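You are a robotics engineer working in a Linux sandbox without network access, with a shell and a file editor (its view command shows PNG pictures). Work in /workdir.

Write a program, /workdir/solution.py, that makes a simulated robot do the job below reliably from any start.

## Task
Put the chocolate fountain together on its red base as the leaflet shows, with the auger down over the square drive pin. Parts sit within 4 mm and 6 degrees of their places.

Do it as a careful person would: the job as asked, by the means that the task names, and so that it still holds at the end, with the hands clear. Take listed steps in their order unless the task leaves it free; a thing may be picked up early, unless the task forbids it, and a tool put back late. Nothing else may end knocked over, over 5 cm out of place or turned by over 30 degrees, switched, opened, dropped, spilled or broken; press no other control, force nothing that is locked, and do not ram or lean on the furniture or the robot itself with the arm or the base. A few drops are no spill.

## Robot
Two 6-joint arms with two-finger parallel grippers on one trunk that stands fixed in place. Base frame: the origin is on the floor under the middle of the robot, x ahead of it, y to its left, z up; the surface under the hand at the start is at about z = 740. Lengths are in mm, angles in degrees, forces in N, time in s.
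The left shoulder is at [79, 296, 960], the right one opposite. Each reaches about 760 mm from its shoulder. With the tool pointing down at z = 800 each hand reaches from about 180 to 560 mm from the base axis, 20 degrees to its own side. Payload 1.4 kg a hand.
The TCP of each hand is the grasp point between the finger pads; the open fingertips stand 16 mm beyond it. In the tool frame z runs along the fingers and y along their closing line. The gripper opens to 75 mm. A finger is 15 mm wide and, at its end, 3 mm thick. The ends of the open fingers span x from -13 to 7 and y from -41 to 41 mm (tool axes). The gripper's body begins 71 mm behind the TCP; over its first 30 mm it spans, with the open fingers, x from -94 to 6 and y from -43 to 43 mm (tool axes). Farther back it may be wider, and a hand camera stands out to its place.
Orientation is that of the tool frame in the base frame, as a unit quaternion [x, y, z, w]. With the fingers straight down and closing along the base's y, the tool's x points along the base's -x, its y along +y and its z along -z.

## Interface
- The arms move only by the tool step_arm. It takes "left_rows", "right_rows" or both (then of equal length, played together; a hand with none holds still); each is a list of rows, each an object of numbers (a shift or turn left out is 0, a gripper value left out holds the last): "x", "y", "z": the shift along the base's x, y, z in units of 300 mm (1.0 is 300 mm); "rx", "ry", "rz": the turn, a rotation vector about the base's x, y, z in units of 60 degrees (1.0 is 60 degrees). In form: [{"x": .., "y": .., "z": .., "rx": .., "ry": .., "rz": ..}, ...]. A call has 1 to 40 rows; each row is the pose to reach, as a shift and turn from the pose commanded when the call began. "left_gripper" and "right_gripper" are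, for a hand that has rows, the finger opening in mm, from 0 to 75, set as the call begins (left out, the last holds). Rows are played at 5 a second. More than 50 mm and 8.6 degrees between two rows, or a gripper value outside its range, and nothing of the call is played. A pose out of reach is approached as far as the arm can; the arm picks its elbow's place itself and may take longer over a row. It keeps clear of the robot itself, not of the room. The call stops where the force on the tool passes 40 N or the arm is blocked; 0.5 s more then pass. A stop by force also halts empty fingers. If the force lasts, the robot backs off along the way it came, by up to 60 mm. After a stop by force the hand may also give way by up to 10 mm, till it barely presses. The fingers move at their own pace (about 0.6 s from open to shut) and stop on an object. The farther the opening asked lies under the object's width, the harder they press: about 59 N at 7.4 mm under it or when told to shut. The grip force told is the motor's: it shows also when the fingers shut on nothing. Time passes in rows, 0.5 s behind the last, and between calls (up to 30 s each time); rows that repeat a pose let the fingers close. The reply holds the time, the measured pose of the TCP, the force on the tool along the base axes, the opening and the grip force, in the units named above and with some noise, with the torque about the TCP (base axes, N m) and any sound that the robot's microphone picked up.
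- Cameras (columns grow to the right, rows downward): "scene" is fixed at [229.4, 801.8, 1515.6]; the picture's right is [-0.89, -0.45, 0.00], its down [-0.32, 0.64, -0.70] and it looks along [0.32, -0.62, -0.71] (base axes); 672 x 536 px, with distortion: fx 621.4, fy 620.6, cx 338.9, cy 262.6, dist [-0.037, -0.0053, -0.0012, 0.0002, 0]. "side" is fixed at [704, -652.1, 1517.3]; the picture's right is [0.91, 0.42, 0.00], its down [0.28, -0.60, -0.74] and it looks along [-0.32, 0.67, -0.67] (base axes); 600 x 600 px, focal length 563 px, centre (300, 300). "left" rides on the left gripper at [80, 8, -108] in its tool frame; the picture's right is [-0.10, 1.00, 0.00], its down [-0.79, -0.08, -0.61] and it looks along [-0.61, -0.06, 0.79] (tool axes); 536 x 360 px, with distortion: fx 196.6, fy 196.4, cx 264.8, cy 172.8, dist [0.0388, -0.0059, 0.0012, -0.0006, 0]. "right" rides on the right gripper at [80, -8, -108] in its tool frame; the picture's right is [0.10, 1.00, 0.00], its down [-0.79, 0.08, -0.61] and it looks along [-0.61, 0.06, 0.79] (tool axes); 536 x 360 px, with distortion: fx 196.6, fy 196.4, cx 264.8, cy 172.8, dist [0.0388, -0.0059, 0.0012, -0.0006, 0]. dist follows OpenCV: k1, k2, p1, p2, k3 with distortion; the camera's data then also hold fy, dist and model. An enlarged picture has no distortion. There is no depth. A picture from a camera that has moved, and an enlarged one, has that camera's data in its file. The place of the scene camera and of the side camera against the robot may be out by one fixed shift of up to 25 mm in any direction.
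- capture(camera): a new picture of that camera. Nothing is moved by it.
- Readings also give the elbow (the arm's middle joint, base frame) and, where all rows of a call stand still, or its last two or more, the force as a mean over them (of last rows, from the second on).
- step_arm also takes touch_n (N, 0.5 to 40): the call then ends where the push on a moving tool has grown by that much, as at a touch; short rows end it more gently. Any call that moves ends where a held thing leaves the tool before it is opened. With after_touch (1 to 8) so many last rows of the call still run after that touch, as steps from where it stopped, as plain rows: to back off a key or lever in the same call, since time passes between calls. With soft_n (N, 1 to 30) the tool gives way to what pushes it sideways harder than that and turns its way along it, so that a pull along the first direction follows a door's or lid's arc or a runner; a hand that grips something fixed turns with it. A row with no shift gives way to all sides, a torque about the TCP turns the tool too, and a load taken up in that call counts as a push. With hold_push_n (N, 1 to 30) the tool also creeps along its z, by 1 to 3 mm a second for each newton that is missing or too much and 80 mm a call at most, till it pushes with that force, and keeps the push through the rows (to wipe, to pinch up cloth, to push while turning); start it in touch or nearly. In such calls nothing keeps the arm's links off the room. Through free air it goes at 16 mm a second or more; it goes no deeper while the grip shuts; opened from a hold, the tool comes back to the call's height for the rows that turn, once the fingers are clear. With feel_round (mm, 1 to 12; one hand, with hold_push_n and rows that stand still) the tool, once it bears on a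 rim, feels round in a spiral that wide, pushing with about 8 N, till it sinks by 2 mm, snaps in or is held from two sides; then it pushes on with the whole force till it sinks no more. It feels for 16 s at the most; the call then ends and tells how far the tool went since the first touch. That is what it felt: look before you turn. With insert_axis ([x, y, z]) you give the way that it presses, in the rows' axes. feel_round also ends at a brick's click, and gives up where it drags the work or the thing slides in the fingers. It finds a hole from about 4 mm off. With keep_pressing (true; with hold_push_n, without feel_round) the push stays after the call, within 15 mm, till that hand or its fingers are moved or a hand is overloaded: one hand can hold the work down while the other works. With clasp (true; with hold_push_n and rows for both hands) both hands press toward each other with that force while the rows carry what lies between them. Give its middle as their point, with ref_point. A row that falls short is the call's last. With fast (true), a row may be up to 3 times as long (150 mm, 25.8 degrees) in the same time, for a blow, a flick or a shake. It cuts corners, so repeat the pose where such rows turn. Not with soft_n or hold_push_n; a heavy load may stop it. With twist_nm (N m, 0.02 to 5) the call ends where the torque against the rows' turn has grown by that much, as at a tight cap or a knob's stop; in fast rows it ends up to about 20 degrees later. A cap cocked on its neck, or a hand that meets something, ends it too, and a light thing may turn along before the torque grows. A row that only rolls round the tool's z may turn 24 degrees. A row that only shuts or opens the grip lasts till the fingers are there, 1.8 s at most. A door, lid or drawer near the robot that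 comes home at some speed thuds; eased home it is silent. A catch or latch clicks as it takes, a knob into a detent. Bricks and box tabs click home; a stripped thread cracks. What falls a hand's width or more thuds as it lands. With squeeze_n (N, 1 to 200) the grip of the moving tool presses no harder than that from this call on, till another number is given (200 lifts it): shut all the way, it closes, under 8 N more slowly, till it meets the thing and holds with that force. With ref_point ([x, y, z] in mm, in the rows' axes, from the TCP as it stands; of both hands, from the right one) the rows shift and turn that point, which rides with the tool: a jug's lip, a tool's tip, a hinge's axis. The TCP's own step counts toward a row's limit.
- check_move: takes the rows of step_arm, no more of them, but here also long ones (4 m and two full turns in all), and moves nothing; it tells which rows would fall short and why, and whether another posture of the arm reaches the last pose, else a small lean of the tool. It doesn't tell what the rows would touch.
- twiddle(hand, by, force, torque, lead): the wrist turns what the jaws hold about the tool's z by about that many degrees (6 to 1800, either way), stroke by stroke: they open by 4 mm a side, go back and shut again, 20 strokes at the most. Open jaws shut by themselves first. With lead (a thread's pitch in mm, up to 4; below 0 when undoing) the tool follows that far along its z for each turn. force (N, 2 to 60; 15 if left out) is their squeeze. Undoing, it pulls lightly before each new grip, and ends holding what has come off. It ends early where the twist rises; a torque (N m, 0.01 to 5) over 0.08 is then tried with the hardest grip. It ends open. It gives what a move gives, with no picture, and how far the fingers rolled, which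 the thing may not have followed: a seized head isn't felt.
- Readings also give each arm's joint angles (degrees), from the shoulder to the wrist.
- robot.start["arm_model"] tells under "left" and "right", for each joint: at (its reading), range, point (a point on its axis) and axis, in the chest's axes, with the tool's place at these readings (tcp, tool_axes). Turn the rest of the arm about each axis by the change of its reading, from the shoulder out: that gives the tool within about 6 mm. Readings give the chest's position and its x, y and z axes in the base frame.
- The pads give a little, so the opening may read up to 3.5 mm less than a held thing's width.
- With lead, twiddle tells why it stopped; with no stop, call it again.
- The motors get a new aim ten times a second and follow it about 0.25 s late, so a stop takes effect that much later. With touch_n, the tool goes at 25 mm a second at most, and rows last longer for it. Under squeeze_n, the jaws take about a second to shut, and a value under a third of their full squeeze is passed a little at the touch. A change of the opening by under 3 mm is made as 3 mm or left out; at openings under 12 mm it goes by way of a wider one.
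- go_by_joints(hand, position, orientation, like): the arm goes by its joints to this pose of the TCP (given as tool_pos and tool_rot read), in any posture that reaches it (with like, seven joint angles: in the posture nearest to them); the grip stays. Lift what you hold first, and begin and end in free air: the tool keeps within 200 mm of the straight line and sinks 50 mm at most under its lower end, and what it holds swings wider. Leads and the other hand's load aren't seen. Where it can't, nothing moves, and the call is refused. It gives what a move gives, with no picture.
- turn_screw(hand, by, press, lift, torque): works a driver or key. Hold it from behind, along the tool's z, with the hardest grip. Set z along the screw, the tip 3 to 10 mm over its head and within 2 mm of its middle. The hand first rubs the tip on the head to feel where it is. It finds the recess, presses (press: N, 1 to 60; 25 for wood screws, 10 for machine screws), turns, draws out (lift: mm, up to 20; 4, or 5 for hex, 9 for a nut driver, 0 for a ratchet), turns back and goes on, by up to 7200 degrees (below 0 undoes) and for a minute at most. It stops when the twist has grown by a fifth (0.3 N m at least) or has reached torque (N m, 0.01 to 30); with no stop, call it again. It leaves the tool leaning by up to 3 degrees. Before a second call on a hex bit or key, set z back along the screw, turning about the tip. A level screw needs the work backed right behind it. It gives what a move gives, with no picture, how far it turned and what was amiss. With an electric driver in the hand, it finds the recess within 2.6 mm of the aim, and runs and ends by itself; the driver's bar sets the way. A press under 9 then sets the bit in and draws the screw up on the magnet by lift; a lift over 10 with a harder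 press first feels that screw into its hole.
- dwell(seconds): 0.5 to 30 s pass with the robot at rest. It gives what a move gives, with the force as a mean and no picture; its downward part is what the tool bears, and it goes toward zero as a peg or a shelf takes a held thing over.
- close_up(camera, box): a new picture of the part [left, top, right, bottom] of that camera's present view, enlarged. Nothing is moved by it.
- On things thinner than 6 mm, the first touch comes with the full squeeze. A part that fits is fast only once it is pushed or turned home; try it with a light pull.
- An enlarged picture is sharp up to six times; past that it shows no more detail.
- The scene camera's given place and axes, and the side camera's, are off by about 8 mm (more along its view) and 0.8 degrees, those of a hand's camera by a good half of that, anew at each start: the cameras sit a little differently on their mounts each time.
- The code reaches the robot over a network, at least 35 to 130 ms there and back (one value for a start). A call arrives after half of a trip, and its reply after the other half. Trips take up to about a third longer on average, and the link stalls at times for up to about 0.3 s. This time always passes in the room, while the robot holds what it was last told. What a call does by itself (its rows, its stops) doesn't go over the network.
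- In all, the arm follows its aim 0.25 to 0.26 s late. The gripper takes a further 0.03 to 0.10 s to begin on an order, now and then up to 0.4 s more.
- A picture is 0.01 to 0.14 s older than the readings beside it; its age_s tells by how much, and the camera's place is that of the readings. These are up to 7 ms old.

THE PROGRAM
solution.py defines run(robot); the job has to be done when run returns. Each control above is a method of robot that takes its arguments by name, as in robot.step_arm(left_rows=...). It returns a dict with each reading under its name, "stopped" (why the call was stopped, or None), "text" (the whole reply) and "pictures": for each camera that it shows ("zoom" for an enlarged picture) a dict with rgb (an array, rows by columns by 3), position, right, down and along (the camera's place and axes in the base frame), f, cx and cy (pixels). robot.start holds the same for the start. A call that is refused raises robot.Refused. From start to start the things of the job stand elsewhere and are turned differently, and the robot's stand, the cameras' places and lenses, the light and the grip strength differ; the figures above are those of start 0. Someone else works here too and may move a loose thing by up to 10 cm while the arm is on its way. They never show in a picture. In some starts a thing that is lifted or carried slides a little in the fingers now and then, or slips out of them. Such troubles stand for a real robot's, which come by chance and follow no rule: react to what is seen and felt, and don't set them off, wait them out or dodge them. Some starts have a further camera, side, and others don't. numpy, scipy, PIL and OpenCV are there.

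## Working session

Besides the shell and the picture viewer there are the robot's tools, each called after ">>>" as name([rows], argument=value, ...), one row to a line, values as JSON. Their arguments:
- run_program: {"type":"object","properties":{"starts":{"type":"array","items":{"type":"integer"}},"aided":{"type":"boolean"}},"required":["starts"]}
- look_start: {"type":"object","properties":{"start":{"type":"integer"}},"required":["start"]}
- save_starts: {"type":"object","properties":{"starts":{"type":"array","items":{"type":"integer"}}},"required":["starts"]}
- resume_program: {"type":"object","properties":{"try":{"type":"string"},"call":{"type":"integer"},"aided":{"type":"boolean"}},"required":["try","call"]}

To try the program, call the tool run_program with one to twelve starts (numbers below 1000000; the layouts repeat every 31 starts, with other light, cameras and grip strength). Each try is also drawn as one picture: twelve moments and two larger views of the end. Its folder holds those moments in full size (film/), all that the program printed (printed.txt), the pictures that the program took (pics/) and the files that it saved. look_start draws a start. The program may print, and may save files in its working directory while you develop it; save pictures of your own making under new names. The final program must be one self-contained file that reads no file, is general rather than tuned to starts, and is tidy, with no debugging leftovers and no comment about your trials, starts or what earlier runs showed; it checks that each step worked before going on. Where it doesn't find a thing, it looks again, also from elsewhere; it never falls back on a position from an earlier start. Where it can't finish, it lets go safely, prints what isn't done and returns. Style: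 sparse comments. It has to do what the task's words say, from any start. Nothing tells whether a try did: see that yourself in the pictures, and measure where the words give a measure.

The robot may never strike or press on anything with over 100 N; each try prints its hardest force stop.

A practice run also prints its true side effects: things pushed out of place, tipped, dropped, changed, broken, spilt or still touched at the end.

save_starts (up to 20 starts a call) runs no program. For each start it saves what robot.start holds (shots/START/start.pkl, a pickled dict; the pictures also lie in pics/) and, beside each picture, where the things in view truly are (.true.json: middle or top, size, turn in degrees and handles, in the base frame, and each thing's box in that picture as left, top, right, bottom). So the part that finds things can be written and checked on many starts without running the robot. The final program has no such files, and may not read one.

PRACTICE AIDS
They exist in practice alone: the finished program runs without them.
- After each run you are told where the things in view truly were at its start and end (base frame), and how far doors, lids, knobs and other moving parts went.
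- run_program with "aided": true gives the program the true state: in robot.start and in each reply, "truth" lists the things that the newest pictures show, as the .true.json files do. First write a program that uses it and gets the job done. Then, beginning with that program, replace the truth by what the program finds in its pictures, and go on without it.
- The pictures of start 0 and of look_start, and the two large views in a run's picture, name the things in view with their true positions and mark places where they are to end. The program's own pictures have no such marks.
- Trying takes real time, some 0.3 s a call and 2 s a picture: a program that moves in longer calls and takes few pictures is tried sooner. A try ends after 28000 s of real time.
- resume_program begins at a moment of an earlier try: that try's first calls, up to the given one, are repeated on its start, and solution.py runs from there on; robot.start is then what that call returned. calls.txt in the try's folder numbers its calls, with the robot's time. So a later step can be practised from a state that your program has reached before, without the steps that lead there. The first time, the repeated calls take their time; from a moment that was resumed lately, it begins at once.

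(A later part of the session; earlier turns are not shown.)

```bash
cd /workdir/dev; cat p3_robot.py p4_belief.py p5_plan.py
```

```text
# ---------------------------------------------------------------- the arms

HANDS = ('left', 'right')
SIDE = {'left': 1, 'right': -1}
MOUNT = {hand: np.array([60.0, 300.0 * SIDE[hand], 960.0]) for hand in HANDS}
WRIST = np.array([-44.0, 0.0, -166.5])
UPPER_ARM, FOREARM, WRIST_LINK = 264.0, 252.2, 73.9
JOINT_LIMITS = np.array([(-125, 125), (-60, 118), (34, 175), (-88, 88), (-88, 88), (-118, 118)]) * DEG
WIDE_OPEN = 75.0
CAMERA_AT = np.array([80.0, 0.0, -108.0])
STAND = [Block(box((-110, 172), (-430, 430), (790, 847))), Block(box((-76, -28), (-24, 24), (847, 1700)))]

FINGER_EDGE = np.array([(-39, 1.4, -24), (-17.6, 0.3, 2.7), (-7.6, 0.1, 12.5), (-3, 0, 15.2), (6.5, 0.3, 16),
                        (6.5, 2.5, 16), (6, 2.8, 15.4), (6.2, 7.5, -11.2), (6.8, 22.5, -47.6)])
FINGER_ROOT = np.array([(7, 22.5, -62), (7, 0, -62), (-62, 0, -50), (-90, 0, -62), (-90, 12, -66)])
FINGER_BALLS = np.array([(0, 1.5, 9, 7.5), (-4, 3, -4, 11), (-2, 7, -22, 10), (-20, 4, -18, 12), (-2, 12, -44, 13),
                         (-25, 7, -42, 15), (-48, 5, -46, 14), (-76, 5, -60, 15)])
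PALM = Block(box((-94, 6), (-48, 48), (-101, -60)))
PALM_BALLS = np.array([(x, y, -78, 19) for x in (-11, -44, -77) for y in (-30, 0, 30)]
                      + [(-44, 0, z, 34) for z in (-105, -135, -165)] + [(-85, 0, -95, 20)])
CAMERA_BALLS = np.array([(x, 0, -132 + x / 7, 9) for x in range(0, 75, 14)] + [(87, 8, -118, 20)])


def frame(R=np.eye(3), t=0.0):
    T = np.zeros(np.broadcast_shapes(np.shape(R)[:-2], np.shape(t)[:-1]) + (4, 4))
    T[..., :3, :3], T[..., :3, 3], T[..., 3, 3] = R, t, 1
    return T


def split(T):
    return T[..., :3, :3], T[..., :3, 3]


def moved(T, shift):
    return frame(T[..., :3, :3], T[..., :3, 3] + shift)


def carry(T, points):
    return points @ np.swapaxes(T[..., :3, :3], -1, -2) + T[..., None, :3, 3]


def carry_balls(T, balls):
    centres = carry(T, balls[..., :3])
    return np.concatenate([centres, np.broadcast_to(balls[..., 3:], centres.shape[:-1] + (1,))], -1)


def dot(a, b):
    return (a * b).sum(-1)


def aim(bearing, tilt):
    """Tool axes with the fingers tilted from straight down towards the bearing and closing level."""
    bearing, tilt = np.broadcast_arrays(bearing, tilt)
    y = np.stack([-np.sin(bearing), np.cos(bearing), 0 * bearing], -1)
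    z = np.stack([np.sin(tilt) * np.cos(bearing), np.sin(tilt) * np.sin(bearing), -np.cos(tilt)], -1)
    return np.stack([np.cross(y, z), y, z], -1)


def bearing_from(origin, points):
    return np.arctan2(points[..., 1] - origin[1], points[..., 0] - origin[0])


def on_both_fingers(points, opening):
    return [(points + np.eye(points.shape[1])[1] * opening / 2) * np.r_[1, side, 1, 1][:points.shape[1]]
            for side in (1, -1)]


def finger_wire(opening):
    return Wire([pair for edge in on_both_fingers(FINGER_EDGE, opening) for pair in zip(edge, edge[1:])])


@functools.lru_cache
def hand_blocks(opening):
    pieces = (FINGER_EDGE[1:-1], np.vstack([FINGER_EDGE[[0, 1, -2]], (6.5, 0, -11)]),
              np.vstack([FINGER_EDGE[[0, -2, -1]], (6.5, 0, -11), FINGER_ROOT]))
    return [Block(corners) for piece in pieces for corners in on_both_fingers(piece, opening)] + [PALM]


def hand_balls(hand):
    return np.vstack([PALM_BALLS, CAMERA_BALLS * [1, SIDE[hand], 1, 1]])


def finger_balls(opening):
    return np.vstack(on_both_fingers(FINGER_BALLS, opening))


class Posture:
    """The elbow-up posture of an arm for one tool pose or many, as the motors read them."""

    def __init__(self, hand, T):
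        self.hand, self.T = hand, T
        R, tcp = split(T)
        self.wrist = tcp + R @ WRIST
        out = unit((self.wrist - MOUNT[hand]) * [1, 1, 0])
        self.side = np.cross(UP, out)
        swing = dot(R[..., 2], self.side)
        link = unit(R[..., 2] - swing[..., None] * self.side)
        self.hinge = np.cross(self.side, link)
        self.shoulder, self.knuckle = MOUNT[hand] + 20 * out, self.wrist - WRIST_LINK * link

        def lean(v):
            return np.arctan2(dot(v, out), v[..., 2])

        far = length(self.knuckle - self.shoulder)
        upper = lean(self.knuckle - self.shoulder) - np.arccos(
            np.clip((UPPER_ARM ** 2 + far ** 2 - FOREARM ** 2) / (2 * UPPER_ARM * far), -1, 1))
        self.elbow = self.shoulder + UPPER_ARM * (np.sin(upper)[..., None] * out + np.cos(upper)[..., None] * UP)
        bend = wrap(lean(self.knuckle - self.elbow) - upper) + 13.76 * DEG
        self.angles = np.stack([bearing_from(MOUNT[hand], self.wrist), upper, bend, wrap(lean(link) - upper - bend),
                                np.arcsin(np.clip(swing, -1, 1)),
                                np.arctan2(dot(self.hinge, R[..., 1]), dot(self.hinge, R[..., 0]))], -1)
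        self.slack = np.minimum(self.angles - JOINT_LIMITS[:, 0], JOINT_LIMITS[:, 1] - self.angles).min(-1)
        self.slack = np.where(length((self.wrist - MOUNT[hand])[..., :2]) < 110, -1, self.slack)

    def screws(self):
        """Shift and turn of the tool, along its own axes, per turn of each joint."""
        R, tcp = split(self.T)
        axes = np.array([UP, self.side, self.side, self.side, self.hinge, R[:, 2]])
        points = np.array([MOUNT[self.hand], self.shoulder, self.elbow, self.knuckle, self.wrist, self.wrist])
        return np.hstack([np.cross(axes, tcp - points) @ R, axes @ R]).T

    def balls(self):
        balls = [(self.wrist - along * self.hinge, 36) for along in (48, 72)]
        balls += [(self.knuckle + share * (self.wrist - self.knuckle), 42) for share in (0, 0.5)]
        ahead = unit(self.knuckle - self.elbow)
        corner = self.elbow + 14 * ahead + 58 * np.cross(ahead, self.side)
        for a, b in ((self.shoulder, self.elbow), (self.elbow, self.knuckle), (corner, self.knuckle)):
            balls += [(a + share * (b - a), 47) for share in np.arange(6) / 6]
        return np.stack([np.concatenate([c, np.full(c.shape[:-1] + (1,), r)], -1) for c, r in balls], -2)


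# ---------------------------------------------------------------- the filter

def inverse(T):
    return np.linalg.inv(T)


def adjoint(T):
    R, t = split(T)
    return np.block([[R, skew(t) @ R], [0 * R, R]])


def doubt(shift, degrees):
    """A covariance from standard deviations of shift and turn."""
    return np.diag(np.r_[np.ones(3) * shift, np.ones(3) * degrees * DEG] ** 2)


def narrowed(spread, rates, sigma):
    """The covariance once rates @ state is known to within sigma."""
    cross = spread @ rates.T
    return spread - cross @ np.linalg.solve(rates @ cross + sigma ** 2 * np.eye(len(rates)), cross.T)


class Belief:
    """A Kalman filter over a tree of frames. A frame's error is a shift and a turn along its own axes."""

    def __init__(self):
        self.parent, self.nominal, self.basis, self.slot = {}, {}, {}, {}
        self.x, self.P = np.zeros(0), np.zeros((0, 0))

    def put(self, name, parent, pose, spread):
        if name not in self.slot:
            self.slot[name] = slice(len(self.x), len(self.x) + 6)
            self.x, self.P = np.pad(self.x, (0, 6)), np.pad(self.P, (0, 6))
        slot = self.slot[name]
        self.parent[name], self.nominal[name], self.basis[name] = parent, pose, np.eye(6)
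        self.x[slot] = self.P[slot] = self.P[:, slot] = 0
        self.loosen(name, spread)

    def loosen(self, name, spread):
        self.P[self.slot[name], self.slot[name]] += spread

    def spin(self, name, angle):
        """Turns the frame about its z axis, and leaves that turn in doubt."""
        slot, R = self.slot[name], turn(UP * angle)
        back = adjoint(frame(R.T))
        self.nominal[name] = self.nominal[name] @ frame(R)
        self.x[slot], self.P[slot] = back @ self.x[slot], back @ self.P[slot]
        self.P[:, slot] = self.P[:, slot] @ back.T
        self.loosen(name, doubt(0, (0, 0, 8)))

    def local(self, name):
        error = self.basis[name] @ self.x[self.slot[name]]
        return self.nominal[name] @ frame(turn(error[3:]), error[:3])

    def pose(self, name):
        return np.eye(4) if name is None else self.pose(self.parent[name]) @ self.local(name)

    def rates(self, name):
        rates = np.zeros((6, len(self.x)))
        while name is not None:
            rates[:, self.slot[name]] = adjoint(self.pose(name)) @ self.basis[name]
            name = self.parent[name]
        return rates

    def relative(self, viewer, name, point):
        """The frame as the viewer has it, and how a point of it shifts and turns with the state."""
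        A, B = self.pose(viewer), self.pose(name)
        at = frame(A[:3, :3], B[:3, :3] @ point + B[:3, 3])
        return inverse(A) @ B, adjoint(inverse(at)) @ (self.rates(name) - self.rates(viewer))

    def expect(self, viewer, name, point):
        T, rates = self.relative(viewer, name, point)
        return T, rates @ self.P @ rates.T

    def fuse(self, camera, name, shape, fit, focal):
        middle = fit.R @ shape.middle + fit.t
        pixel = length(middle) / focal
        floor = doubt(0.12 + 0.15 * pixel, 0.15 + (0.06 + 0.15 * pixel) / shape.size / DEG)
        floor[:3, :3] += np.outer(middle, middle) * (0.001 + (0.1 + 0.2 * pixel) / shape.size) ** 2
        soften = np.linalg.inv(np.eye(6) + fit.information @ floor)
        firmness, start = soften @ fit.information, self.x.copy()
        for _ in range(3):
            T, rates = self.relative(camera, name, shape.middle)
            pull = soften @ fit.pull + firmness @ (difference(shape, fit.R, fit.t, *split(T)) + rates @ (self.x - start))
            gain = self.P @ rates.T @ np.linalg.inv(np.eye(6) + firmness @ rates @ self.P @ rates.T)
            self.x = start + gain @ pull
        self.P = self.P - gain @ firmness @ rates @ self.P
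        self.P = (self.P + self.P.T) / 2


# ---------------------------------------------------------------- planning

# tips: height of the fingertips on the part; width: across the grip; tilts: least, best and most tilt of the hand;
# seat: height of its foot on the fountain; mouth: height of its foot where the close fit begins
Part = namedtuple('Part', 'tips width tilts seat mouth')
PARTS = {
    'bowl': Part(5.8, 28, (15, 30, 40), 70, 92),
    'auger': Part(62, 26, (45, 55, 88), 92, 110),
    'long tube': Part(65, 36, (45, 52, 80), 74, 92),
    'large tier': Part(28, 44, (40, 50, 60), 114, 155.4),
    'short tube': Part(45, 36, (35, 48, 70), 165, 179),
    'small tier': Part(24, 44, (30, 45, 60), 189, 221.2),
    'crown': Part(12, 56, (30, 45, 55), 229, 241),
}
TIP = np.array([6.5, 0, 16])
WAYS_IN = ((60, 50), (25, 70), (80, 20))
Plan = namedtuple('Plan', 'score hand grip standoff')


class Space:
    """What one arm has to keep clear of. Tool poses are true ones; error leads from the read pose to them."""

    def __init__(self, hand, error, things, others=None, floor=TABLE_Z):
        self.hand, self.things, self.others, self.floor = hand, things, others, floor
        self.undo = inverse(error)

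    def without(self, *names):
        other = copy.copy(self)
        other.things = {name: T for name, T in self.things.items() if name not in names}
        return other

    def gap(self, balls, floor=True):
        centres, radii = balls[..., :3], balls[..., 3]
        gaps = centres[..., 2] - (self.floor if floor else 0)
        for solid in STAND:
            gaps = np.minimum(gaps, solid.distance(centres))
        for name, T in self.things.items():
            local = (centres - T[:3, 3]) @ T[:3, :3]
            gaps = np.minimum(gaps, SOLIDS[name].distance(local))
            if name == 'leaflet':
                gaps = np.minimum(gaps, 110 - local[..., 0])
        if self.others is not None:
            apart = cdist(centres.reshape(-1, 3), self.others[:, :3]) - self.others[:, 3]
            gaps = np.minimum(gaps, apart.min(1).reshape(gaps.shape) - 15)
        return (gaps - radii).min(-1)

    def check(self, T, extra=None):
        """The least gap to anything, and the joints' room to their limits in degrees."""
        posture = Posture(self.hand, T @ self.undo)
        balls = hand_balls(self.hand) if extra is None else np.vstack([hand_balls(self.hand), extra])
        return self.gap(np.concatenate([carry_balls(T, balls), posture.balls()], -2)), posture.slack / DEG


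def grips(name, spins, tilts):
    """Tool poses in the part's frame, with the part's axis just behind the fingertips."""
    R = aim(spins, tilts)
    tip, ahead = R @ TIP, np.cross(R[..., 1], UP)
    return frame(R, (PARTS[name].tips - tip[..., 2:]) * UP + (2.5 - dot(tip, ahead))[..., None] * ahead)


def backed_off(T, back, up):
    return moved(T, up * UP - back * unit(T[..., :3, 2] * [1, 1, 0]))


def comfort(gap, slack):
    """Zero for a roomy pose, lower for a tight one, minus infinity for one that can't be had."""
    score = -(np.maximum(28 - gap, 0) / 10) ** 2 - (np.maximum(20 - slack, 0) / 10) ** 2
    return np.where((gap > 6) & (slack > 1), score, -np.inf)


def strain(space, T):
    angles = Posture(space.hand, T @ space.undo).angles
    return (angles[..., 4] / (35 * DEG)) ** 2 + (angles[..., 5] / (90 * DEG)) ** 2


def seat_scores(space, name, foot, rise, T):
    """Rates tool poses T that hold the part at foot, for the way down by rise and the retreat."""
    fingers = finger_balls(WIDE_OPEN)
    poses = np.stack([T, moved(T, UP * rise / 2), moved(T, UP * rise), backed_off(T, *WAYS_IN[1])])
    gap, slack = space.check(poses)
    under = [other for other, pose in space.things.items() if length(pose[:2, 3] - foot[:2]) < 15]
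    gap = np.minimum(gap, space.without(name, *under).gap(carry_balls(poses, fingers), False))
    return comfort(gap.min(0), slack.min(0)) - strain(space, T)


def plan_grip(space, name, pose, later=None, tilts=None):
    """The best grip on the part at pose. later is (space, foot, rise) of the place where it is to go."""
    least, best, most = PARTS[name].tilts
    tilts = np.arange(least, most + 1, 3) * DEG if tilts is None else tilts
    spins = np.arange(0, 360, 7.5) * DEG
    grip = grips(name, spins[:, None], tilts)
    score = -((tilts / DEG - best) / 20) ** 2 + 0 * spins[:, None]
    if later:
        there, foot, rise = later
        fits = seat_scores(there, name, foot, rise, moved(grip, foot))
        if name == 'auger':
            offset = turn_vector(there.things['base'][:3, :3])[2]
            score = score + np.max([seat_scores(there, name, foot, rise, frame(
                turn(UP * (offset + k * np.pi / 2)), foot) @ grip) for k in range(4)], 0)
        else:
            score = score + fits.max(0)
    T = pose @ grip
    keep = np.isfinite(score) & (Posture(space.hand, T @ space.undo).slack > 0)
    if not keep.any():
        return None
    grip, T, score = grip[keep], T[keep], score[keep] - strain(space, T[keep])
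    rest, fingers, plans = space.without(name), finger_balls(WIDE_OPEN), []
    for k, (back, up) in enumerate(WAYS_IN):
        poses = np.stack([T, moved(T, 35 * UP), backed_off(T, back / 2, up / 2), backed_off(T, back, up)])
        gap, slack = space.check(poses)
        gap = np.minimum(gap, rest.gap(carry_balls(poses, fingers), False) + 3)
        gap[-1] = np.minimum(gap[-1], space.gap(carry_balls(poses[-1], fingers)) + 5)
        total = score + comfort(gap.min(0), slack.min(0)) - 0.2 * k
        plans.append(Plan(total.max(), space.hand, grip[total.argmax()], (back, up)))
    plan = max(plans, key=lambda p: p.score)
    return plan if np.isfinite(plan.score) else None


def sweep(hand, stops, pace):
    """Poses from stop to stop, swinging round the arm's first joint."""
    bearings = [bearing_from(MOUNT[hand], T[:3, 3]) for T in stops]
    flat = [frame(turn(-UP * b)) @ moved(T, -MOUNT[hand]) for b, T in zip(bearings, stops)]
    poses = []
    for a, b, A, B in zip(bearings, bearings[1:], flat, flat[1:]):
        shift, twist = B[:3, 3] - A[:3, 3], turn_vector(B[:3, :3] @ A[:3, :3].T)
        far = np.hypot(length(shift), (b - a) * max(A[0, 3], B[0, 3]))
        count = int(max(far / pace, (abs(b - a) + length(twist)) / (5.5 * DEG))) + 1
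        share = np.arange(1, count + 1)[:, None] / count
        swing = frame(Rotation.from_rotvec(UP * (a + share * (b - a))).as_matrix(), MOUNT[hand])
        poses.append(swing @ frame(Rotation.from_rotvec(share * twist).as_matrix() @ A[:3, :3],
                                   A[:3, 3] + share * shift))
    return np.concatenate(poses)


def plan_route(space, start, goal, extra, pace):
    """The roomiest of a family of ways between two tool poses, or None."""
    hand, ends = space.hand, np.array([start, goal])
    bearings, radii = bearing_from(MOUNT[hand], ends[:, :3, 3]), length((ends[:, :3, 3] - MOUNT[hand])[:, :2])
    axes = [turn(-UP * b) @ T[:3, :3] for b, T in zip(bearings, ends)]
    options = [[]]
    for rise, pull, posed in itertools.product((0, 45, 90, 140, 200, 270), (None, 0, 90, 200),
                                               ((0, 1), (1, 1), (0, 0))):
        reach = radii if pull is None else [max(radii.min() - pull, 260)] * 2
        z = ends[:, 2, 3].max() + rise - MOUNT[hand][2]
        options.append([frame(turn(UP * b), MOUNT[hand]) @ frame(axes[k], [r, 0, z])
                        for b, r, k in zip(bearings, reach, posed)])
    end_gap, end_slack = (values.min() for values in space.check(ends, extra))
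    best, least = None, np.inf
    for poses in sorted((sweep(hand, [start, *vias, goal], pace) for vias in options), key=len):
        if len(poses) >= least:
            break
        gap, slack = space.check(poses, extra)
        cost = len(poses) + ((np.maximum(45 - gap, 0) / 10) ** 2 + (np.maximum(10 - slack, 0) / 4) ** 2).sum()
        if gap.min() > min(15, end_gap - 2) and slack.min() > min(2, end_slack - 1) and cost < least:
            best, least = poses, cost
    return best


def lookouts(space, point, distance, elevation, room):
    """Tool poses that have the point in the free half of the hand camera's picture, the best first."""
    ahead = bearing_from(MOUNT[space.hand], point)
    swing, far, pitch = (values.ravel() for values in np.meshgrid(
        np.arange(-75, 76, 15), distance * np.array([0.8, 1, 1.2, 1.45, 1.8]), elevation + np.arange(-10, 31, 10)))
    bearing = ahead + swing * DEG
    R = aim(bearing, np.maximum(70 - pitch, 8) * DEG)
    T = frame(R, point - far[:, None] * aim(bearing, (90 - pitch) * DEG)[..., 2] - R @ CAMERA_AT)
    gap, slack = space.check(T, finger_balls(WIDE_OPEN))
    cost = (swing / 50) ** 2 + (np.log(far / distance) / 0.3) ** 2 + ((pitch - elevation) / 20) ** 2
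    return [T[k] for k in np.argsort(cost) if gap[k] > room and slack[k] > 8]
```

```bash
cd /workdir/dev; cat p6_cell.py
```

```text
# ---------------------------------------------------------------- seeing and moving

class Trouble(Exception):
    """A step didn't work out; the work may go on after a new look."""


ORIGIN = np.zeros(3)
# a ring on the top face (radius, height) and the range of its redness
PAINT = {'base': (42, 70, 0.3, 1.0), 'peg block': (24, 12, 0.08, 0.35)}
LEAST_SUPPORT = {'base': 0.3, 'peg block': 0.3, 'leaflet': 0.56}
ON_TABLE = doubt((300, 300, 0.2), (0.1, 0.1, 0))


def read_pose(reply, hand):
    return frame(Rotation.from_quat(reply[f'{hand}_tool_rot']).as_matrix(), reply[f'{hand}_tool_pos'])


def ring(radius, z, count=16):
    angles = np.arange(count) * 2 * np.pi / count
    return np.c_[radius * np.cos(angles), radius * np.sin(angles), z + 0 * angles]


def painted(view, name, T):
    """Whether the thing's colour shows at its pose T in the camera's frame."""
    if name not in PAINT:
        return True
    radius, z, low, high = PAINT[name]
    return low < view.redness(carry(T, ring(radius, z))) < high


def other_hand(hand):
    return HANDS[1 - HANDS.index(hand)]


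class Cell:
    """The robot, with what it believes of itself and of the things on the table."""

    def __init__(self, robot):
        self.robot, self.belief = robot, Belief()
        self.lens = {camera: View(picture) for camera, picture in robot.start['pictures'].items()}
        self.fixed = [camera for camera in self.lens if camera not in HANDS]
        self.read = {hand: read_pose(robot.start, hand) for hand in HANDS}
        self.mount, self.opening, self.held = {}, {}, dict.fromkeys(HANDS)
        self.known, self.missed, self.unspun = set(), set(), set()
        for camera in self.fixed:
            view = self.lens[camera]
            self.belief.put(f'{camera} camera', None, frame(view.R, view.p), doubt((15, 15, 18), 0.7))
        for hand in HANDS:
            self.mount[hand] = inverse(self.read[hand]) @ frame(self.lens[hand].R, self.lens[hand].p)
            self.belief.put(f'{hand} stand', None, frame(t=MOUNT[hand]), doubt(12, 0.3))
            self.belief.put(f'{hand} joints', f'{hand} stand', np.eye(4), doubt(1.5 * DEG, 3))
            self.belief.put(hand, f'{hand} joints', np.eye(4), doubt(3, 1))
            self.belief.put(f'{hand} camera', hand, self.mount[hand], doubt(4, 0.5))
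        self.take_in(robot.start)
        for hand in HANDS:
            self.belief.P = narrowed(self.belief.P, self.belief.relative(None, hand, ORIGIN)[1][:3], 10)

    def take_in(self, reply):
        self.reply = reply
        for hand in HANDS:
            self.opening[hand] = reply[f'{hand}_opening']
            self.track(hand, read_pose(reply, hand))
        return reply

    def track(self, hand, T):
        step = inverse(self.read[hand]) @ T
        way = length(step[:3, 3]) + 3 * length(turn_vector(step[:3, :3])) / DEG
        self.belief.loosen(hand, doubt(0.5, 0.11) * way / 100 + doubt(0.2, 0.04) * min(way / 3, 1))
        self.read[hand] = T
        self.belief.nominal[f'{hand} joints'] = moved(T, -MOUNT[hand])
        self.belief.basis[f'{hand} joints'] = Posture(hand, T).screws()

    def pose(self, name):
        return self.belief.pose(name)

    def place(self, name):
        return self.pose(name)[:3, 3]

    def error(self, hand):
        return inverse(self.read[hand]) @ self.pose(hand)

    def balls(self, hand):
        return np.vstack([carry_balls(self.pose(hand), hand_balls(hand)), Posture(hand, self.read[hand]).balls()])

    def family(self, name):
        return [name] + [other for other in SHAPES if self.belief.parent.get(other) == name]

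    # ---- seeing

    def screens(self, camera):
        """All that may hide something from the camera, by name, in the camera's frame."""
        to_camera = inverse(self.pose(f'{camera} camera'))
        screens = {name: [(SHAPES[name], *split(to_camera @ self.pose(name)))] for name in self.known}
        screens['stand'] = [(solid, *split(to_camera)) for solid in STAND]
        for hand in HANDS:
            blocks = hand_blocks(round(self.opening[hand]))
            screens[hand] = [(block, *split(to_camera @ self.pose(hand))) for block in blocks]
            if hand != camera:
                screens[hand].append(carry_balls(to_camera, self.balls(hand)))
        return screens

    def snap(self, camera, names=()):
        """A new picture, enlarged on the named things."""
        lens, corners = self.lens[camera], []
        for name in names:
            shape = SHAPES[name]
            T, spread = self.belief.expect(f'{camera} camera', name, shape.middle)
            points = carry(T, shape.edges(-T[:3, 3] @ T[:3, :3], 8)[0])
            margin = 3 + min(5 + 3 * np.sqrt(spread[0, 0] + spread[1, 1]), 45) * lens.f / length(points).mean()
            uv = lens.pixels(points[points[:, 2] > 15])
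            corners += [uv - margin, uv + margin]
        corners = np.clip(np.vstack(corners or [[0, 0], lens.size]), 0, lens.size)
        share = max((np.ptp(corners, axis=0) / lens.size).max(), 1 / 6) if len(corners) else 1
        if share > 0.9:
            return View(self.robot.capture(camera=camera)['pictures'][camera])
        size = lens.size * share
        low = np.clip((corners.min(0) + corners.max(0) - size) / 2, 0, lens.size - size)
        return View(self.robot.close_up(camera=camera, box=np.r_[low, low + size].tolist())['pictures']['zoom'])

    def share_seen(self, camera, view, name, screens):
        shape = SHAPES[name]
        T = inverse(self.pose(f'{camera} camera')) @ self.pose(name)
        middle = T[:3, :3] @ shape.middle + T[:3, 3]
        if middle[2] < 30 or shape.size * view.f / length(middle) < 11:
            return 0.0
        points = carry(T, shape.edges(-T[:3, 3] @ T[:3, :3], shape.size / 8)[0])
        seen = points[view.shows(points)]
        return (~hidden(seen, [s for other in screens if other != name for s in screens[other]])).sum() / len(points)

    def match(self, camera, view, name, screens, pinned=False):
        """Fits the thing's outline. pinned: its place in the picture is known better than the filter has it."""
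        shape = SHAPES[name]
        T, spread = self.belief.expect(f'{camera} camera', name, shape.middle)
        if pinned:
            ray = unit(T[:3, :3] @ shape.middle + T[:3, 3])
            spread = narrowed(spread, np.pad(skew(ray), ((0, 0), (0, 3))), 2 + shape.size / 30)
        others = [s for other in screens if other != name for s in screens[other]]
        fit = locate(view, shape, *split(T), spread, others, name in self.unspun)
        if fit is not None and fit.count:
            fit.news = np.linalg.slogdet(np.eye(6) + fit.information @ spread)[1] / 2
            return fit
        return None

    def accept(self, camera, view, name, fit):
        if name in self.unspun:
            T = inverse(self.pose(f'{camera} camera')) @ self.pose(name)
            self.belief.spin(name, turn_vector(T[:3, :3].T @ fit.R)[2])
            self.unspun.discard(name)
        self.belief.fuse(f'{camera} camera', name, SHAPES[name], fit, view.f)
        self.missed.discard(name)

    def study(self, camera, view):
        """Fits all known things in the picture, the largest first. Gives those that were there."""
        DBG.keep(self, camera, view)  #D
        if camera in HANDS:
            self.track(camera, frame(view.R, view.p) @ inverse(self.mount[camera]))
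        eye, seen = self.place(f'{camera} camera'), set()
        for name in sorted(self.known, key=lambda n: length(self.place(n) - eye) / min(SHAPES[n].size, 100)):
            screens = self.screens(camera)
            share = self.share_seen(camera, view, name, screens)
            fit = self.match(camera, view, name, screens) if share > 0.15 else None
            if fit is None:
                continue
            bold = np.clip((fit.news - 6) / 8, 0, 1)
            if fit.support > 0.36 + 0.12 * bold and share > 0.55 * bold and fit.strain < 5 and fit.count > 30:
                self.accept(camera, view, name, fit)
                seen.add(name)
            elif share > 0.6 and fit.support < 0.25 and fit.count > 50:
                self.missed.add(name)
            DBG.fit(self, camera, view, name, fit, share, name in seen)  #D
        DBG.picture(self, camera, view)  #D
        return seen

    def look(self, *shots):
        """Takes and studies a picture for each (camera, names) in which one of the names can be seen."""
        self.take_in(self.robot.dwell(seconds=0.5))
        views = []
        for camera, names in shots:
            lens, screens = copy.copy(self.lens[camera]), self.screens(camera)
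            lens.f, lens.centre, lens.size = 6 * lens.f, 6 * lens.centre, 6 * lens.size
            shown = [name for name in names if self.share_seen(camera, lens, name, screens) > 0.15]
            if shown or not names:
                views.append((camera, self.snap(camera, shown)))
        return set().union(*[self.study(camera, view) for camera, view in views])

    def calibrate_fingers(self, hand):
        wire, view = finger_wire(self.opening[hand]), self.snap(hand)
        T, spread = self.belief.expect(f'{hand} camera', hand, wire.middle)
        fit = locate(view, wire, *split(T), spread, [])
        DBG.log('fingers', hand, fit and round(fit.support, 2))  #D
        if fit is not None and fit.support > 0.55:
            self.belief.fuse(f'{hand} camera', hand, wire, fit, view.f)
            return True
        return False

    def candidates(self, camera, view, name):
        """The likeliest poses of a lost thing on the table, as (score, name, pose)."""
        shape, eye = SHAPES[name], self.pose(f'{camera} camera')
        step = 10.0 if name == 'leaflet' else 3.0
        xs, ys = np.arange(500 if name == 'leaflet' else 190, 980, step), np.arange(-450, 760, step)
        angles = np.arange(-30, 31, 5) * DEG if name == 'leaflet' else np.arange(6) * shape.period / 6
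        turns = [turn(UP * angle) for angle in np.unique(angles)]
        screens = [s for other, group in self.screens(camera).items() if other not in SHAPES for s in group]
        score, which, _ = scan(view, split(eye), shape, xs, ys, TABLE_Z, screens, turns)
        peaks = np.argwhere((score == cv2.dilate(score, np.ones((11, 11)))) & (score > 0.05))
        found = [(score[i, j], name, frame(turns[which[i, j]], [xs[i], ys[j], TABLE_Z])) for i, j in peaks]
        return sorted(found, key=lambda c: -c[0])[:40]

    def vacant(self, camera, name, T):
        """Whether the thing could stand at T and be seen there, for all that is known."""
        middle = carry(T, SHAPES[name].middle[None])
        core = 0.7 * getattr(SHAPES[name], 'radius', 35)
        if any(SOLIDS[other].distance(carry(inverse(self.pose(other)), middle))[0] < core for other in self.known):
            return False
        middle = carry(inverse(self.pose(f'{camera} camera')), middle)
        return not hidden(middle, self.screens(camera).get('leaflet', []))[0]

    def comb(self, camera, names):
        """Searches one picture for lost things, and checks each find in an enlarged picture."""
        self.take_in(self.robot.dwell(seconds=0.5))
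        view = self.snap(camera)
        self.study(camera, view)
        for name in names:
            options = [c for c in self.candidates(camera, view, name) if self.vacant(camera, name, c[2])
                       and painted(view, name, inverse(self.pose(f'{camera} camera')) @ c[2])]
            for score, _, T in [c for c in options[:3] if c[0] > 0.55 * options[0][0]]:
                self.belief.put(name, None, T, ON_TABLE + doubt(0, (0, 0, 6 * bool(SHAPES[name].period))))
                close, screens = self.snap(camera, [name]), self.screens(camera)
                DBG.keep(self, camera, close, name)  #D
                fit = self.match(camera, close, name, screens, True)
                good = fit and fit.support > LEAST_SUPPORT.get(name, 0.48) and painted(close, name, frame(fit.R, fit.t)) \
                    and self.share_seen(camera, close, name, screens) > 0.45
                DBG.log('candidate', camera, name, T[:2, 3], round(float(score), 2), fit and round(fit.support, 2), good)  #D
                fit and DBG.fit(self, camera, close, name, fit, 1, good)  #D
                DBG.picture(self, camera, close)  #D
                if good:
                    self.accept(camera, close, name, fit)
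                    self.known.update(self.family(name))
                    break

    # ---- moving

    def space(self, hand, shared=True):
        """The surroundings of one arm. While a thing is lost, the floor rises to its height."""
        other = other_hand(hand)
        things = {name: self.pose(name) for name in self.known if name != self.held[hand]}
        others = np.vstack([self.balls(other), carry_balls(self.pose(other), finger_balls(self.opening[other]))])
        lost = set(PARTS) - self.known
        return Space(hand, self.error(hand), things, others if shared else None, TABLE_Z + 150 * bool(lost))

    def load(self, hand):
        """Balls round the fingers and what they hold, in the tool's frame."""
        balls, name = finger_balls(self.opening[hand]), self.held[hand]
        return balls if name is None else np.vstack([balls, carry_balls(self.belief.local(name), SOLIDS[name].balls())])

    def play(self, hand, poses, **options):
        """Moves the hand through true poses. Gives why it was stopped, if it was."""
        poses = np.asarray(poses) @ inverse(self.error(hand))
        start = self.read[hand]
        for first in range(0, len(poses), 40):
            rows = [np.r_[(T[:3, 3] - start[:3, 3]) / 300, turn_vector(T[:3, :3] @ start[:3, :3].T) / (60 * DEG)]
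                    for T in poses[first:first + 40]]
            rows = [dict(zip(('x', 'y', 'z', 'rx', 'ry', 'rz'), row.tolist())) for row in rows]
            reply = self.take_in(self.robot.step_arm(**{f'{hand}_rows': rows}, **options))
            DBG.move(self, hand, start, poses[first:first + 40], options, reply)  #D
            if reply['stopped']:
                return reply['stopped']
            start = poses[first:first + 40][-1]
        return None

    def shift(self, hand, goal, pace=20, **options):
        return self.play(hand, sweep(hand, [self.pose(hand), goal], pace), **options)

    def steer(self, hand, goal, point=ORIGIN, within=(0.5, 1.5), tries=6, **options):
        """Corrects until the point of the tool is at its goal, level and upright within the given mm."""
        for _ in range(tries):
            now = self.pose(hand)
            miss = (carry(goal, point[None]) - carry(now, point[None]))[0]
            square = length(turn_vector(goal[:3, :3] @ now[:3, :3].T)) < 0.5 * DEG + 0.5 * DEG * within[0]
            if abs(miss[2]) < within[1]:
                if square and length(miss[:2]) < within[0]:
                    return True
                miss[2] = 0
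            R = (now if square else goal)[:3, :3]
            if self.shift(hand, frame(R, carry(now, point[None])[0] + miss - R @ point), **options):
                return False
        return False

    def travel(self, hand, goal):
        pace = 22 if self.held[hand] else 32
        route = plan_route(self.space(hand), self.pose(hand), goal, self.load(hand), pace)
        if route is None:
            raise Trouble(f'no free way for the {hand} arm')
        stopped = self.play(hand, route)
        if stopped:
            raise Trouble(f'the {hand} arm was stopped: {stopped}')

    def grip(self, hand, opening):
        self.play(hand, [self.pose(hand)] * 5, **{f'{hand}_gripper': float(opening)})

    def park(self, hand, bearing=28, reach=270):
        bearing *= DEG * SIDE[hand]
        goal = frame(aim(bearing, 35 * DEG), MOUNT[hand] + [reach * np.cos(bearing), reach * np.sin(bearing), 70])
        if length(goal[:3, 3] - self.place(hand)) > 30:
            self.travel(hand, goal)

    def in_sight(self, hand, T, points):
        """The share of the points that the hand's camera would see past the other arm and the leaflet."""
        eye = carry(T, CAMERA_AT[None])[0]
        screens = [carry_balls(frame(t=-eye), self.balls(other_hand(hand)))]
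        screens += [(SHAPES[name], *split(moved(self.pose(name), -eye))) for name in self.known & {'leaflet'}]
        return 1 - hidden(points - eye, screens).mean()

    def view_from(self, hand, point, distance, elevation, room=40, skip=0):
        """Brings the hand's camera to bear on the point. Gives whether there was a way."""
        points = point + np.array(box((-25, 25), (-25, 25), (-25, 25)))
        poses = [T for T in lookouts(self.space(hand), point, distance, elevation, room)
                 if self.in_sight(hand, T, points) > 0.8]
        for T in poses[skip:skip + 6]:
            if plan_route(self.space(hand), self.pose(hand), T, self.load(hand), 32) is not None:
                self.travel(hand, T)
                return True
        return False
```

```bash
cd /workdir/dev; cat p7_job.py debug.py dv.py rp.py; cat ../lay.py; python3 ../lay.py
```

```text
# ---------------------------------------------------------------- the job

LOOSE = ('base', 'leaflet', 'bowl', 'large tier', 'small tier', 'peg block', 'long tube', 'short tube', 'crown')
SEATED = doubt((0.4, 0.4, 0.3), (0.3, 0.3, 0))


class Builder(Cell):
    def __init__(self, robot):
        super().__init__(robot)
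        self.built = []

    def lost(self):
        return [name for name in LOOSE if name not in self.known]

    def hunt(self):
        """Looks for all lost things, from ever new places."""
        def views():
            yield from self.fixed
            for bearing, reach in ((28, 270), (55, 240)):
                for hand in HANDS:
                    self.park(hand, bearing, reach)
                yield from self.fixed
            for skip, (x, y) in itertools.product((0, 8), itertools.product((450, 620, 330), (200, -50, 450, -250))):
                hand = 'left' if y > 0 else 'right'
                self.park(other_hand(hand))
                if self.view_from(hand, np.array([x, y, TABLE_Z]), 380, 50, skip=skip):
                    yield hand

        if self.lost():
            for camera in views():
                self.comb(camera, self.lost())
                if 'peg block' in self.known and 'auger' not in self.known:
                    self.belief.put('auger', 'peg block', frame(t=12 * UP), doubt((0.7, 0.7, 0.3), (0.5, 0.5, 0)))
                    self.known.add('auger')
                    self.unspun.add('auger')
                if not self.lost():
                    return
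            raise Trouble('not found: ' + ', '.join(self.lost()))

    def survey(self):
        for hand in HANDS:
            self.calibrate_fingers(hand)
            self.park(hand)
        self.hunt()
        self.look(*[(camera, ()) for camera in self.fixed])
        DBG.state(self, 'found')  #D
        for hand, name in (('right', 'large tier'), ('left', 'base')):
            self.view_from(hand, self.place(name) + 40 * UP, 330, 45, 60)
            self.look((hand, ()))
            DBG.state(self, 'calibrated ' + hand)  #D
            if hand == 'right':
                self.park(hand)
        self.view_from('left', self.place('base') + 100 * UP, 190, 35, 30)
        self.look(('left', ()))
        self.belief.put('pin', 'base', np.eye(4), doubt(0.1, 0))
        self.known.add('pin')
        self.unspun.add('pin')
        self.look(('left', ['pin']))
        DBG.state(self, 'pin')  #D

    def top(self):
        return max([110] + [PARTS[name].seat + SOLIDS[name].height for name in self.built])

    def foot(self, name):
        return self.place('base') + UP * PARTS[name].seat

    def pick(self, name, plan):
        hand, part = plan.hand, PARTS[name]
        self.park(other_hand(hand))
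        self.travel(hand, backed_off(self.pose(name) @ plan.grip, *plan.standoff))
        grip_axes = (self.pose(name) @ plan.grip)[:3, :3]
        self.look((hand, ()))
        if name == 'auger':
            self.unspun.add(name)
        if name not in self.look((hand, [name])):
            raise Trouble(f'the {name} is not where it was')

        def goal():
            T = self.pose(name)
            spin = turn_vector(grip_axes @ (T @ plan.grip)[:3, :3].T) @ T[:3, 2]
            return T @ frame(turn(UP * spin)) @ plan.grip

        self.shift(hand, moved(goal(), 12 * UP))
        self.look((hand, [name]))
        self.steer(hand, moved(goal(), 5 * UP), within=(1, 2), tries=2)
        self.steer(hand, goal(), within=(0.8, 0.8), touch_n=15)
        self.look((hand, [name]))
        self.steer(hand, goal(), within=(0.8, 0.8), touch_n=15)
        DBG.log('grip miss', (inverse(goal()) @ self.pose(hand))[:3, 3].round(1))  #D
        self.grip(hand, 0)
        if abs(self.opening[hand] - part.width + 1) > 5:
            DBG.log('odd width', self.opening[hand])  #D
        T = inverse(self.pose(hand)) @ self.pose(name)
        R = turn(righting(T[:3, 2], unit(T[:3, 2] * [1, 0, 1]))) @ T[:3, :3]
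        self.belief.put(name, hand, frame(R, T[:3, 3] * [1, 0, 1]), doubt(1.5, (2, 2, 5 * (name == 'auger'))))
        self.held[hand] = name
        self.belief.loosen(hand, doubt(1, 0.3))
        DBG.inhand(self, hand)  #D
        self.shift(hand, moved(self.pose(hand), 38 * UP), 10)
        self.look((hand, [name]))
        DBG.inhand(self, hand)  #D

    def holding(self, hand, T):
        return T @ inverse(self.belief.local(self.held[hand]))

    def install(self, name):
        hand, part = 'left', PARTS[name]
        space, rise = self.space(hand, False), self.top() - part.seat
        spins = np.arange(0, 360, 90 if name == 'auger' else 5) * DEG
        seats = self.pose('pin') @ frame(Rotation.from_rotvec(spins[:, None] * UP).as_matrix(), UP * part.seat)
        spin = spins[seat_scores(space, name, self.foot(name), rise + 35, self.holding(hand, seats)).argmax()]

        def seat(height=0.0):
            return self.pose('pin') @ frame(turn(UP * spin), UP * (part.seat + height))

        def watch():
            self.belief.loosen(name, doubt(0.7, (1, 1, 1 * (name == 'auger'))))
            top = (self.built or ['base'])[-2:]
            self.look((hand, [name]), ('right', [name] + top), *[(camera, [name] + top) for camera in self.fixed])
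            DBG.offset(self, name, seat())  #D

        def align(height):
            self.steer(hand, self.holding(hand, seat(height)), self.belief.local(name)[:3, 3], (0.35, 2.5))
            DBG.offset(self, name, seat())  #D

        self.travel(hand, self.holding(hand, seat(rise + 35)))
        self.view_from('right', self.place('base') + UP * (self.top() - 10), 280, 20)
        self.look(('right', ()))
        watch()
        align(rise + 9)
        watch()
        align(rise + 6)
        mouth = part.mouth - part.seat
        if rise > mouth + 15:
            self.lower(hand, name, seat, mouth + 6)
            watch()
            align(mouth + 4)
        self.lower(hand, name, seat, -6)
        watch()
        self.grip(hand, WIDE_OPEN)
        self.held[hand] = None
        self.belief.put(name, 'base', inverse(self.pose('base')) @ seat(), SEATED + doubt((0, 0, 3), (0, 0, 3 * (name == 'auger'))))
        self.built.append(name)
        self.shift(hand, backed_off(self.pose(hand), *WAYS_IN[1]))
        self.look((hand, [name]), ('right', [name] + self.built[-3:]), *[(camera, [name]) for camera in self.fixed])
        DBG.offset(self, name, seat())  #D

    def lower(self, hand, name, seat, until):
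        lag, foot = 0, self.belief.local(name)[:3, 3]
        while lag < 8:
            height = self.place(name)[2] - seat()[2, 3]
            if height < until + 1.5:
                break
            step = min(np.clip(height / 3, 3, 12), height - until)
            stopped = self.shift(hand, self.holding(hand, seat(height - step)), touch_n=15)
            gone = height - (self.place(name)[2] - seat()[2, 3])
            lag = max(lag + step - gone - 0.3, 0)
            DBG.offset(self, name, seat(), f'lag {lag:.1f}')  #D
            if stopped:
                break
        self.shift(hand, moved(self.pose(hand), UP * 0.6 * lag))

    def build(self):
        self.survey()
        for name, part in PARTS.items():
            DBG.log('=====', name)  #D
            space = self.space('left', False)
            plan = plan_grip(space, name, self.pose(name), (space.without(name), self.foot(name), self.top() + 35 - part.seat))
            if plan is None:
                raise Trouble(f'no grip on the {name}')
            DBG.log('plan', round(plan.score, 1), plan.standoff)  #D
            self.pick(name, plan)
            self.install(name)
            DBG.state(self, name)  #D


def run(robot):
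    builder = Builder(robot)
    try:
        builder.build()
    except Trouble as trouble:
        print(trouble)


import os, time, traceback, pickle
np.set_printoptions(precision=1, suppress=True, linewidth=200)
TRUE = {'fountain base':'base','fountain bowl':'bowl','long tower tube':'long tube','short tower tube':'short tube','large fountain tier':'large tier','small fountain tier':'small tier','fountain crown':'crown','fountain auger':'auger','peg block':'peg block','fountain leaflet':'leaflet'}
class Debug:
    def start(s, robot):
        s.f = open('log.txt', 'w', buffering=1); s.n = 0; s.fits = []; s.truth = {}; s.calls = 0; os.makedirs('dbg', exist_ok=True); s.t0 = time.process_time()
        s.note(robot.start); s.rec = open('moves.pkl', 'wb'); pickle.dump((0, 'start', {}, {a: b for a, b in robot.start.items() if a != 'pictures'}), s.rec)
        class Spy:
            start, Refused = robot.start, robot.Refused
            def __getattr__(_, k):
                def call(**kw):
                    s.calls += 1
                    r = s.note(getattr(robot, k)(**kw))
                    if 'left_tool_pos' in r: pickle.dump((s.calls, k, kw, {a: b for a, b in r.items() if a != 'pictures'}), s.rec); s.rec.flush()
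                    return r
                return call
        return Spy()
    def note(s, r):
        for t in r.get('truth') or []:
            n = TRUE.get(t['name'], t['name']); old = s.truth.get(n); s.truth[n] = t
            if old and s.f and (np.abs(np.array(old['centre']) - t['centre']).max() > 1.5 or abs(old.get('tilt', 0) - t.get('tilt', 0)) > 1) and n in SHAPES: s.log('   TRUE', n, t['centre'], t['foot_top_z'], 'tilt', t['tilt'], 'yaw', t['yaw'])
        return r
    def log(s, *a): print(f'{s.calls:3d}', *a, file=s.f)
    def keep(s, cell, camera, view, name=None):
        d = {k: v for k, v in cell.__dict__.items() if k not in ('robot', 'lens', 'belief', 'reply', 'plans')}
        v = dict(png=cv2.imencode('.png', view.rgb)[1], f=view.f, cx=view.centre[0] + .5, cy=view.centre[1] + .5, position=view.p, right=view.R[:, 0], down=view.R[:, 1], along=view.R[:, 2])
        pickle.dump(dict(cell=d, belief=cell.belief.__dict__, camera=camera, view=v, name=name, truth=s.truth), open(f'dbg/{s.n:03d}.pkl', 'wb'))
    def fit(s, cell, camera, view, name, fit, share, ok): s.fits.append((name, fit, share, ok))
    def picture(s, cell, camera, view):
        im = np.ascontiguousarray(view.rgb[:, :, ::-1]).copy(); scr = cell.screens(camera)
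        for name, f, share, ok in s.fits:
            P, _ = outline(view, SHAPES[name], f.R, f.t, [x for o in scr if o != name for x in scr[o]], 6)
            for u in view.pixels(P @ f.R.T + f.t).round().astype(int): im[u[1], u[0]:u[0] + 2] = (0, 255, 255) if ok else (255, 0, 255)
        if camera in HANDS: im = im[::-1, ::-1]
        cv2.imwrite(f'dbg/{s.n:03d}.jpg', im, [cv2.IMWRITE_JPEG_QUALITY, 88])
        s.log(f'pic {s.n} {camera} x{view.f / cell.lens[camera].f:.1f}', ' '.join(f"{'' if ok else '!'}{''.join(w[:2] for w in n.split())}{f.support * 100:.0f}/{share * 100:.0f}/s{f.strain:.0f}n{f.news:.0f}" for n, f, share, ok in s.fits))
        s.n += 1; s.fits = []
    def move(s, cell, hand, start, poses, options, r):
        e = cell.read[hand][:3, 3] - poses[-1][:3, 3]; a = turn_vector(cell.read[hand][:3, :3] @ poses[-1][:3, :3].T) / DEG
        s.log(f' mv {hand[0]} {len(poses)}r', poses[-1][:3, 3] - start[:3, 3], 'err', e, a, 'F', np.array(r[hand + '_ft_force']).round().astype(int), 'op', r[hand + '_opening'], *(['STOP', r['stopped']] if r['stopped'] else []), *[w for w in r['text'].split('\n') if 'sound' in w.lower() or 'heard' in w.lower()])
    def state(s, cell, what):
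        o = []
        for n in sorted(cell.known):
            T = cell.pose(n); t = s.truth.get(n)
            o.append(f"{n} {T[:3, 3].round().astype(int) if not t else np.r_[(T[:3, :3] @ SHAPES[n].middle + T[:3, 3])[:2] - t['centre'][:2], T[2, 3] - t['foot_top_z'][0]]}" + (f" yaw {np.arctan2(T[1, 0], T[0, 0]) / DEG:.1f}" if SHAPES[n].period else ''))
        s.log('STATE', what, f'cpu {time.process_time() - s.t0:.0f}', '; '.join(o), '| err', *[np.r_[cell.place(h) - cell.read[h][:3, 3], turn_vector(cell.error(h)[:3, :3]) / DEG] for h in HANDS])
    def inhand(s, cell, hand):
        n = cell.held[hand]; T = cell.belief.local(n); s.log('inhand', T[:3, 3], 'tilt', np.round([np.arctan2(-T[0, 2], -T[2, 2]) / DEG, np.arcsin(T[1, 2]) / DEG], 1), 'spin', round(np.arctan2(T[1, 0], T[1, 1]) / DEG, 1))
    def offset(s, cell, name, seat, more=''):
        T = cell.pose(name); S = cell.belief.expect('base', name, ORIGIN)[1]
        s.log('  off', T[:3, 3] - seat[:3, 3], 'rot', turn_vector(T[:3, :3] @ seat[:3, :3].T) / DEG, 'sd', np.round(np.sqrt(np.diag(S))[:3], 2).tolist(), more)
DBG = Debug()
_run = run
def run(robot):
    spy = DBG.start(robot)
    try: _run(spy)
    except Exception:
        DBG.log(traceback.format_exc()); print(traceback.format_exc()[-600:])
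    DBG.log('END cpu', round(time.process_time() - DBG.t0))
import sys,glob,cv2
from mont import mont
d=glob.glob(f'/workdir/runs/{sys.argv[1]}*')[0]; ns=[]
for a in sys.argv[2:]:
    ns+=list(range(int(a.split('-')[0]),int(a.split('-')[-1])+1))
ims=[cv2.imread(f'{d}/dbg/{n:03d}.jpg') for n in ns]
mont(ims,ns,cols=2 if len(ns)<5 else 3 if len(ns)<10 else 4,size=(600,480) if len(ns)<5 else (500,400) if len(ns)<10 else (375,300),rgb=False)
# offline replay helpers
import glob,pickle,io
exec(''.join(open(f).read() for f in sorted(glob.glob('/workdir/dev/p[0-9]_*.py')))+open('/workdir/dev/debug.py').read())
from mont import mont
class Quiet:
    def __init__(s): s.fits=[]
    def __getattr__(s,k): return lambda *a,**kw: None
    def fit(s,cell,camera,view,name,fit,share,ok): s.fits.append((name,fit,share,ok))
DBG=Quiet()
def load(run,n=None):
    f=run if n is None else glob.glob(f'/workdir/runs/{run}*/dbg/{n:03d}.pkl')[0]
    d=pickle.load(open(f,'rb')); c=Builder.__new__(Builder); c.__dict__=d['cell']; c.belief=Belief(); c.belief.__dict__=d['belief']
    v=View(dict(d['view'],rgb=cv2.imdecode(d['view']['png'],1))); c.truth=d['truth']
    return c,d['camera'],v,d['name']
def draw(im,v,sh,R,t,scr=(),col=(255,255,0),k=1):
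    P,_=outline(v,sh,R,t,scr,6/k)
    for u in ((v.pixels(P@R.T+t)+.5)*k-.5).round().astype(int): im[u[1]:u[1]+2,u[0]:u[0]+2]=col
import pickle, json, glob, numpy as np
for s in range(40):
    st=pickle.load(open(f'shots/{s}/start.pkl','rb'))
    T={}
    for f in glob.glob(f'shots/{s}/pics/*.true.json'):
        for t in json.load(open(f))['things']: T[t['name']]=t
    print(s, list(st['pictures']), 'scene',st['pictures']['scene']['position'].round(), 'L',st['left_tool_pos'],'R',st['right_tool_pos'], st['chest position'])
    print('    ',' | '.join(f"{n.replace('fountain ','').replace('tower ','')} {t['centre'][0]:.0f},{t['centre'][1]:.0f},{t['foot_top_z'][0]:.0f} {t['size'][0]:.0f}x{t['size'][2]:.0f}" for n,t in T.items()))Traceback (most recent call last):
  File "/workdir/dev/../lay.py", line 3, in <module>
    st=pickle.load(open(f'shots/{s}/start.pkl','rb'))
                   ~~~~^^^^^^^^^^^^^^^^^^^^^^^^^^^^^
FileNotFoundError: [Errno 2] No such file or directory: 'shots/0/start.pkl'
```

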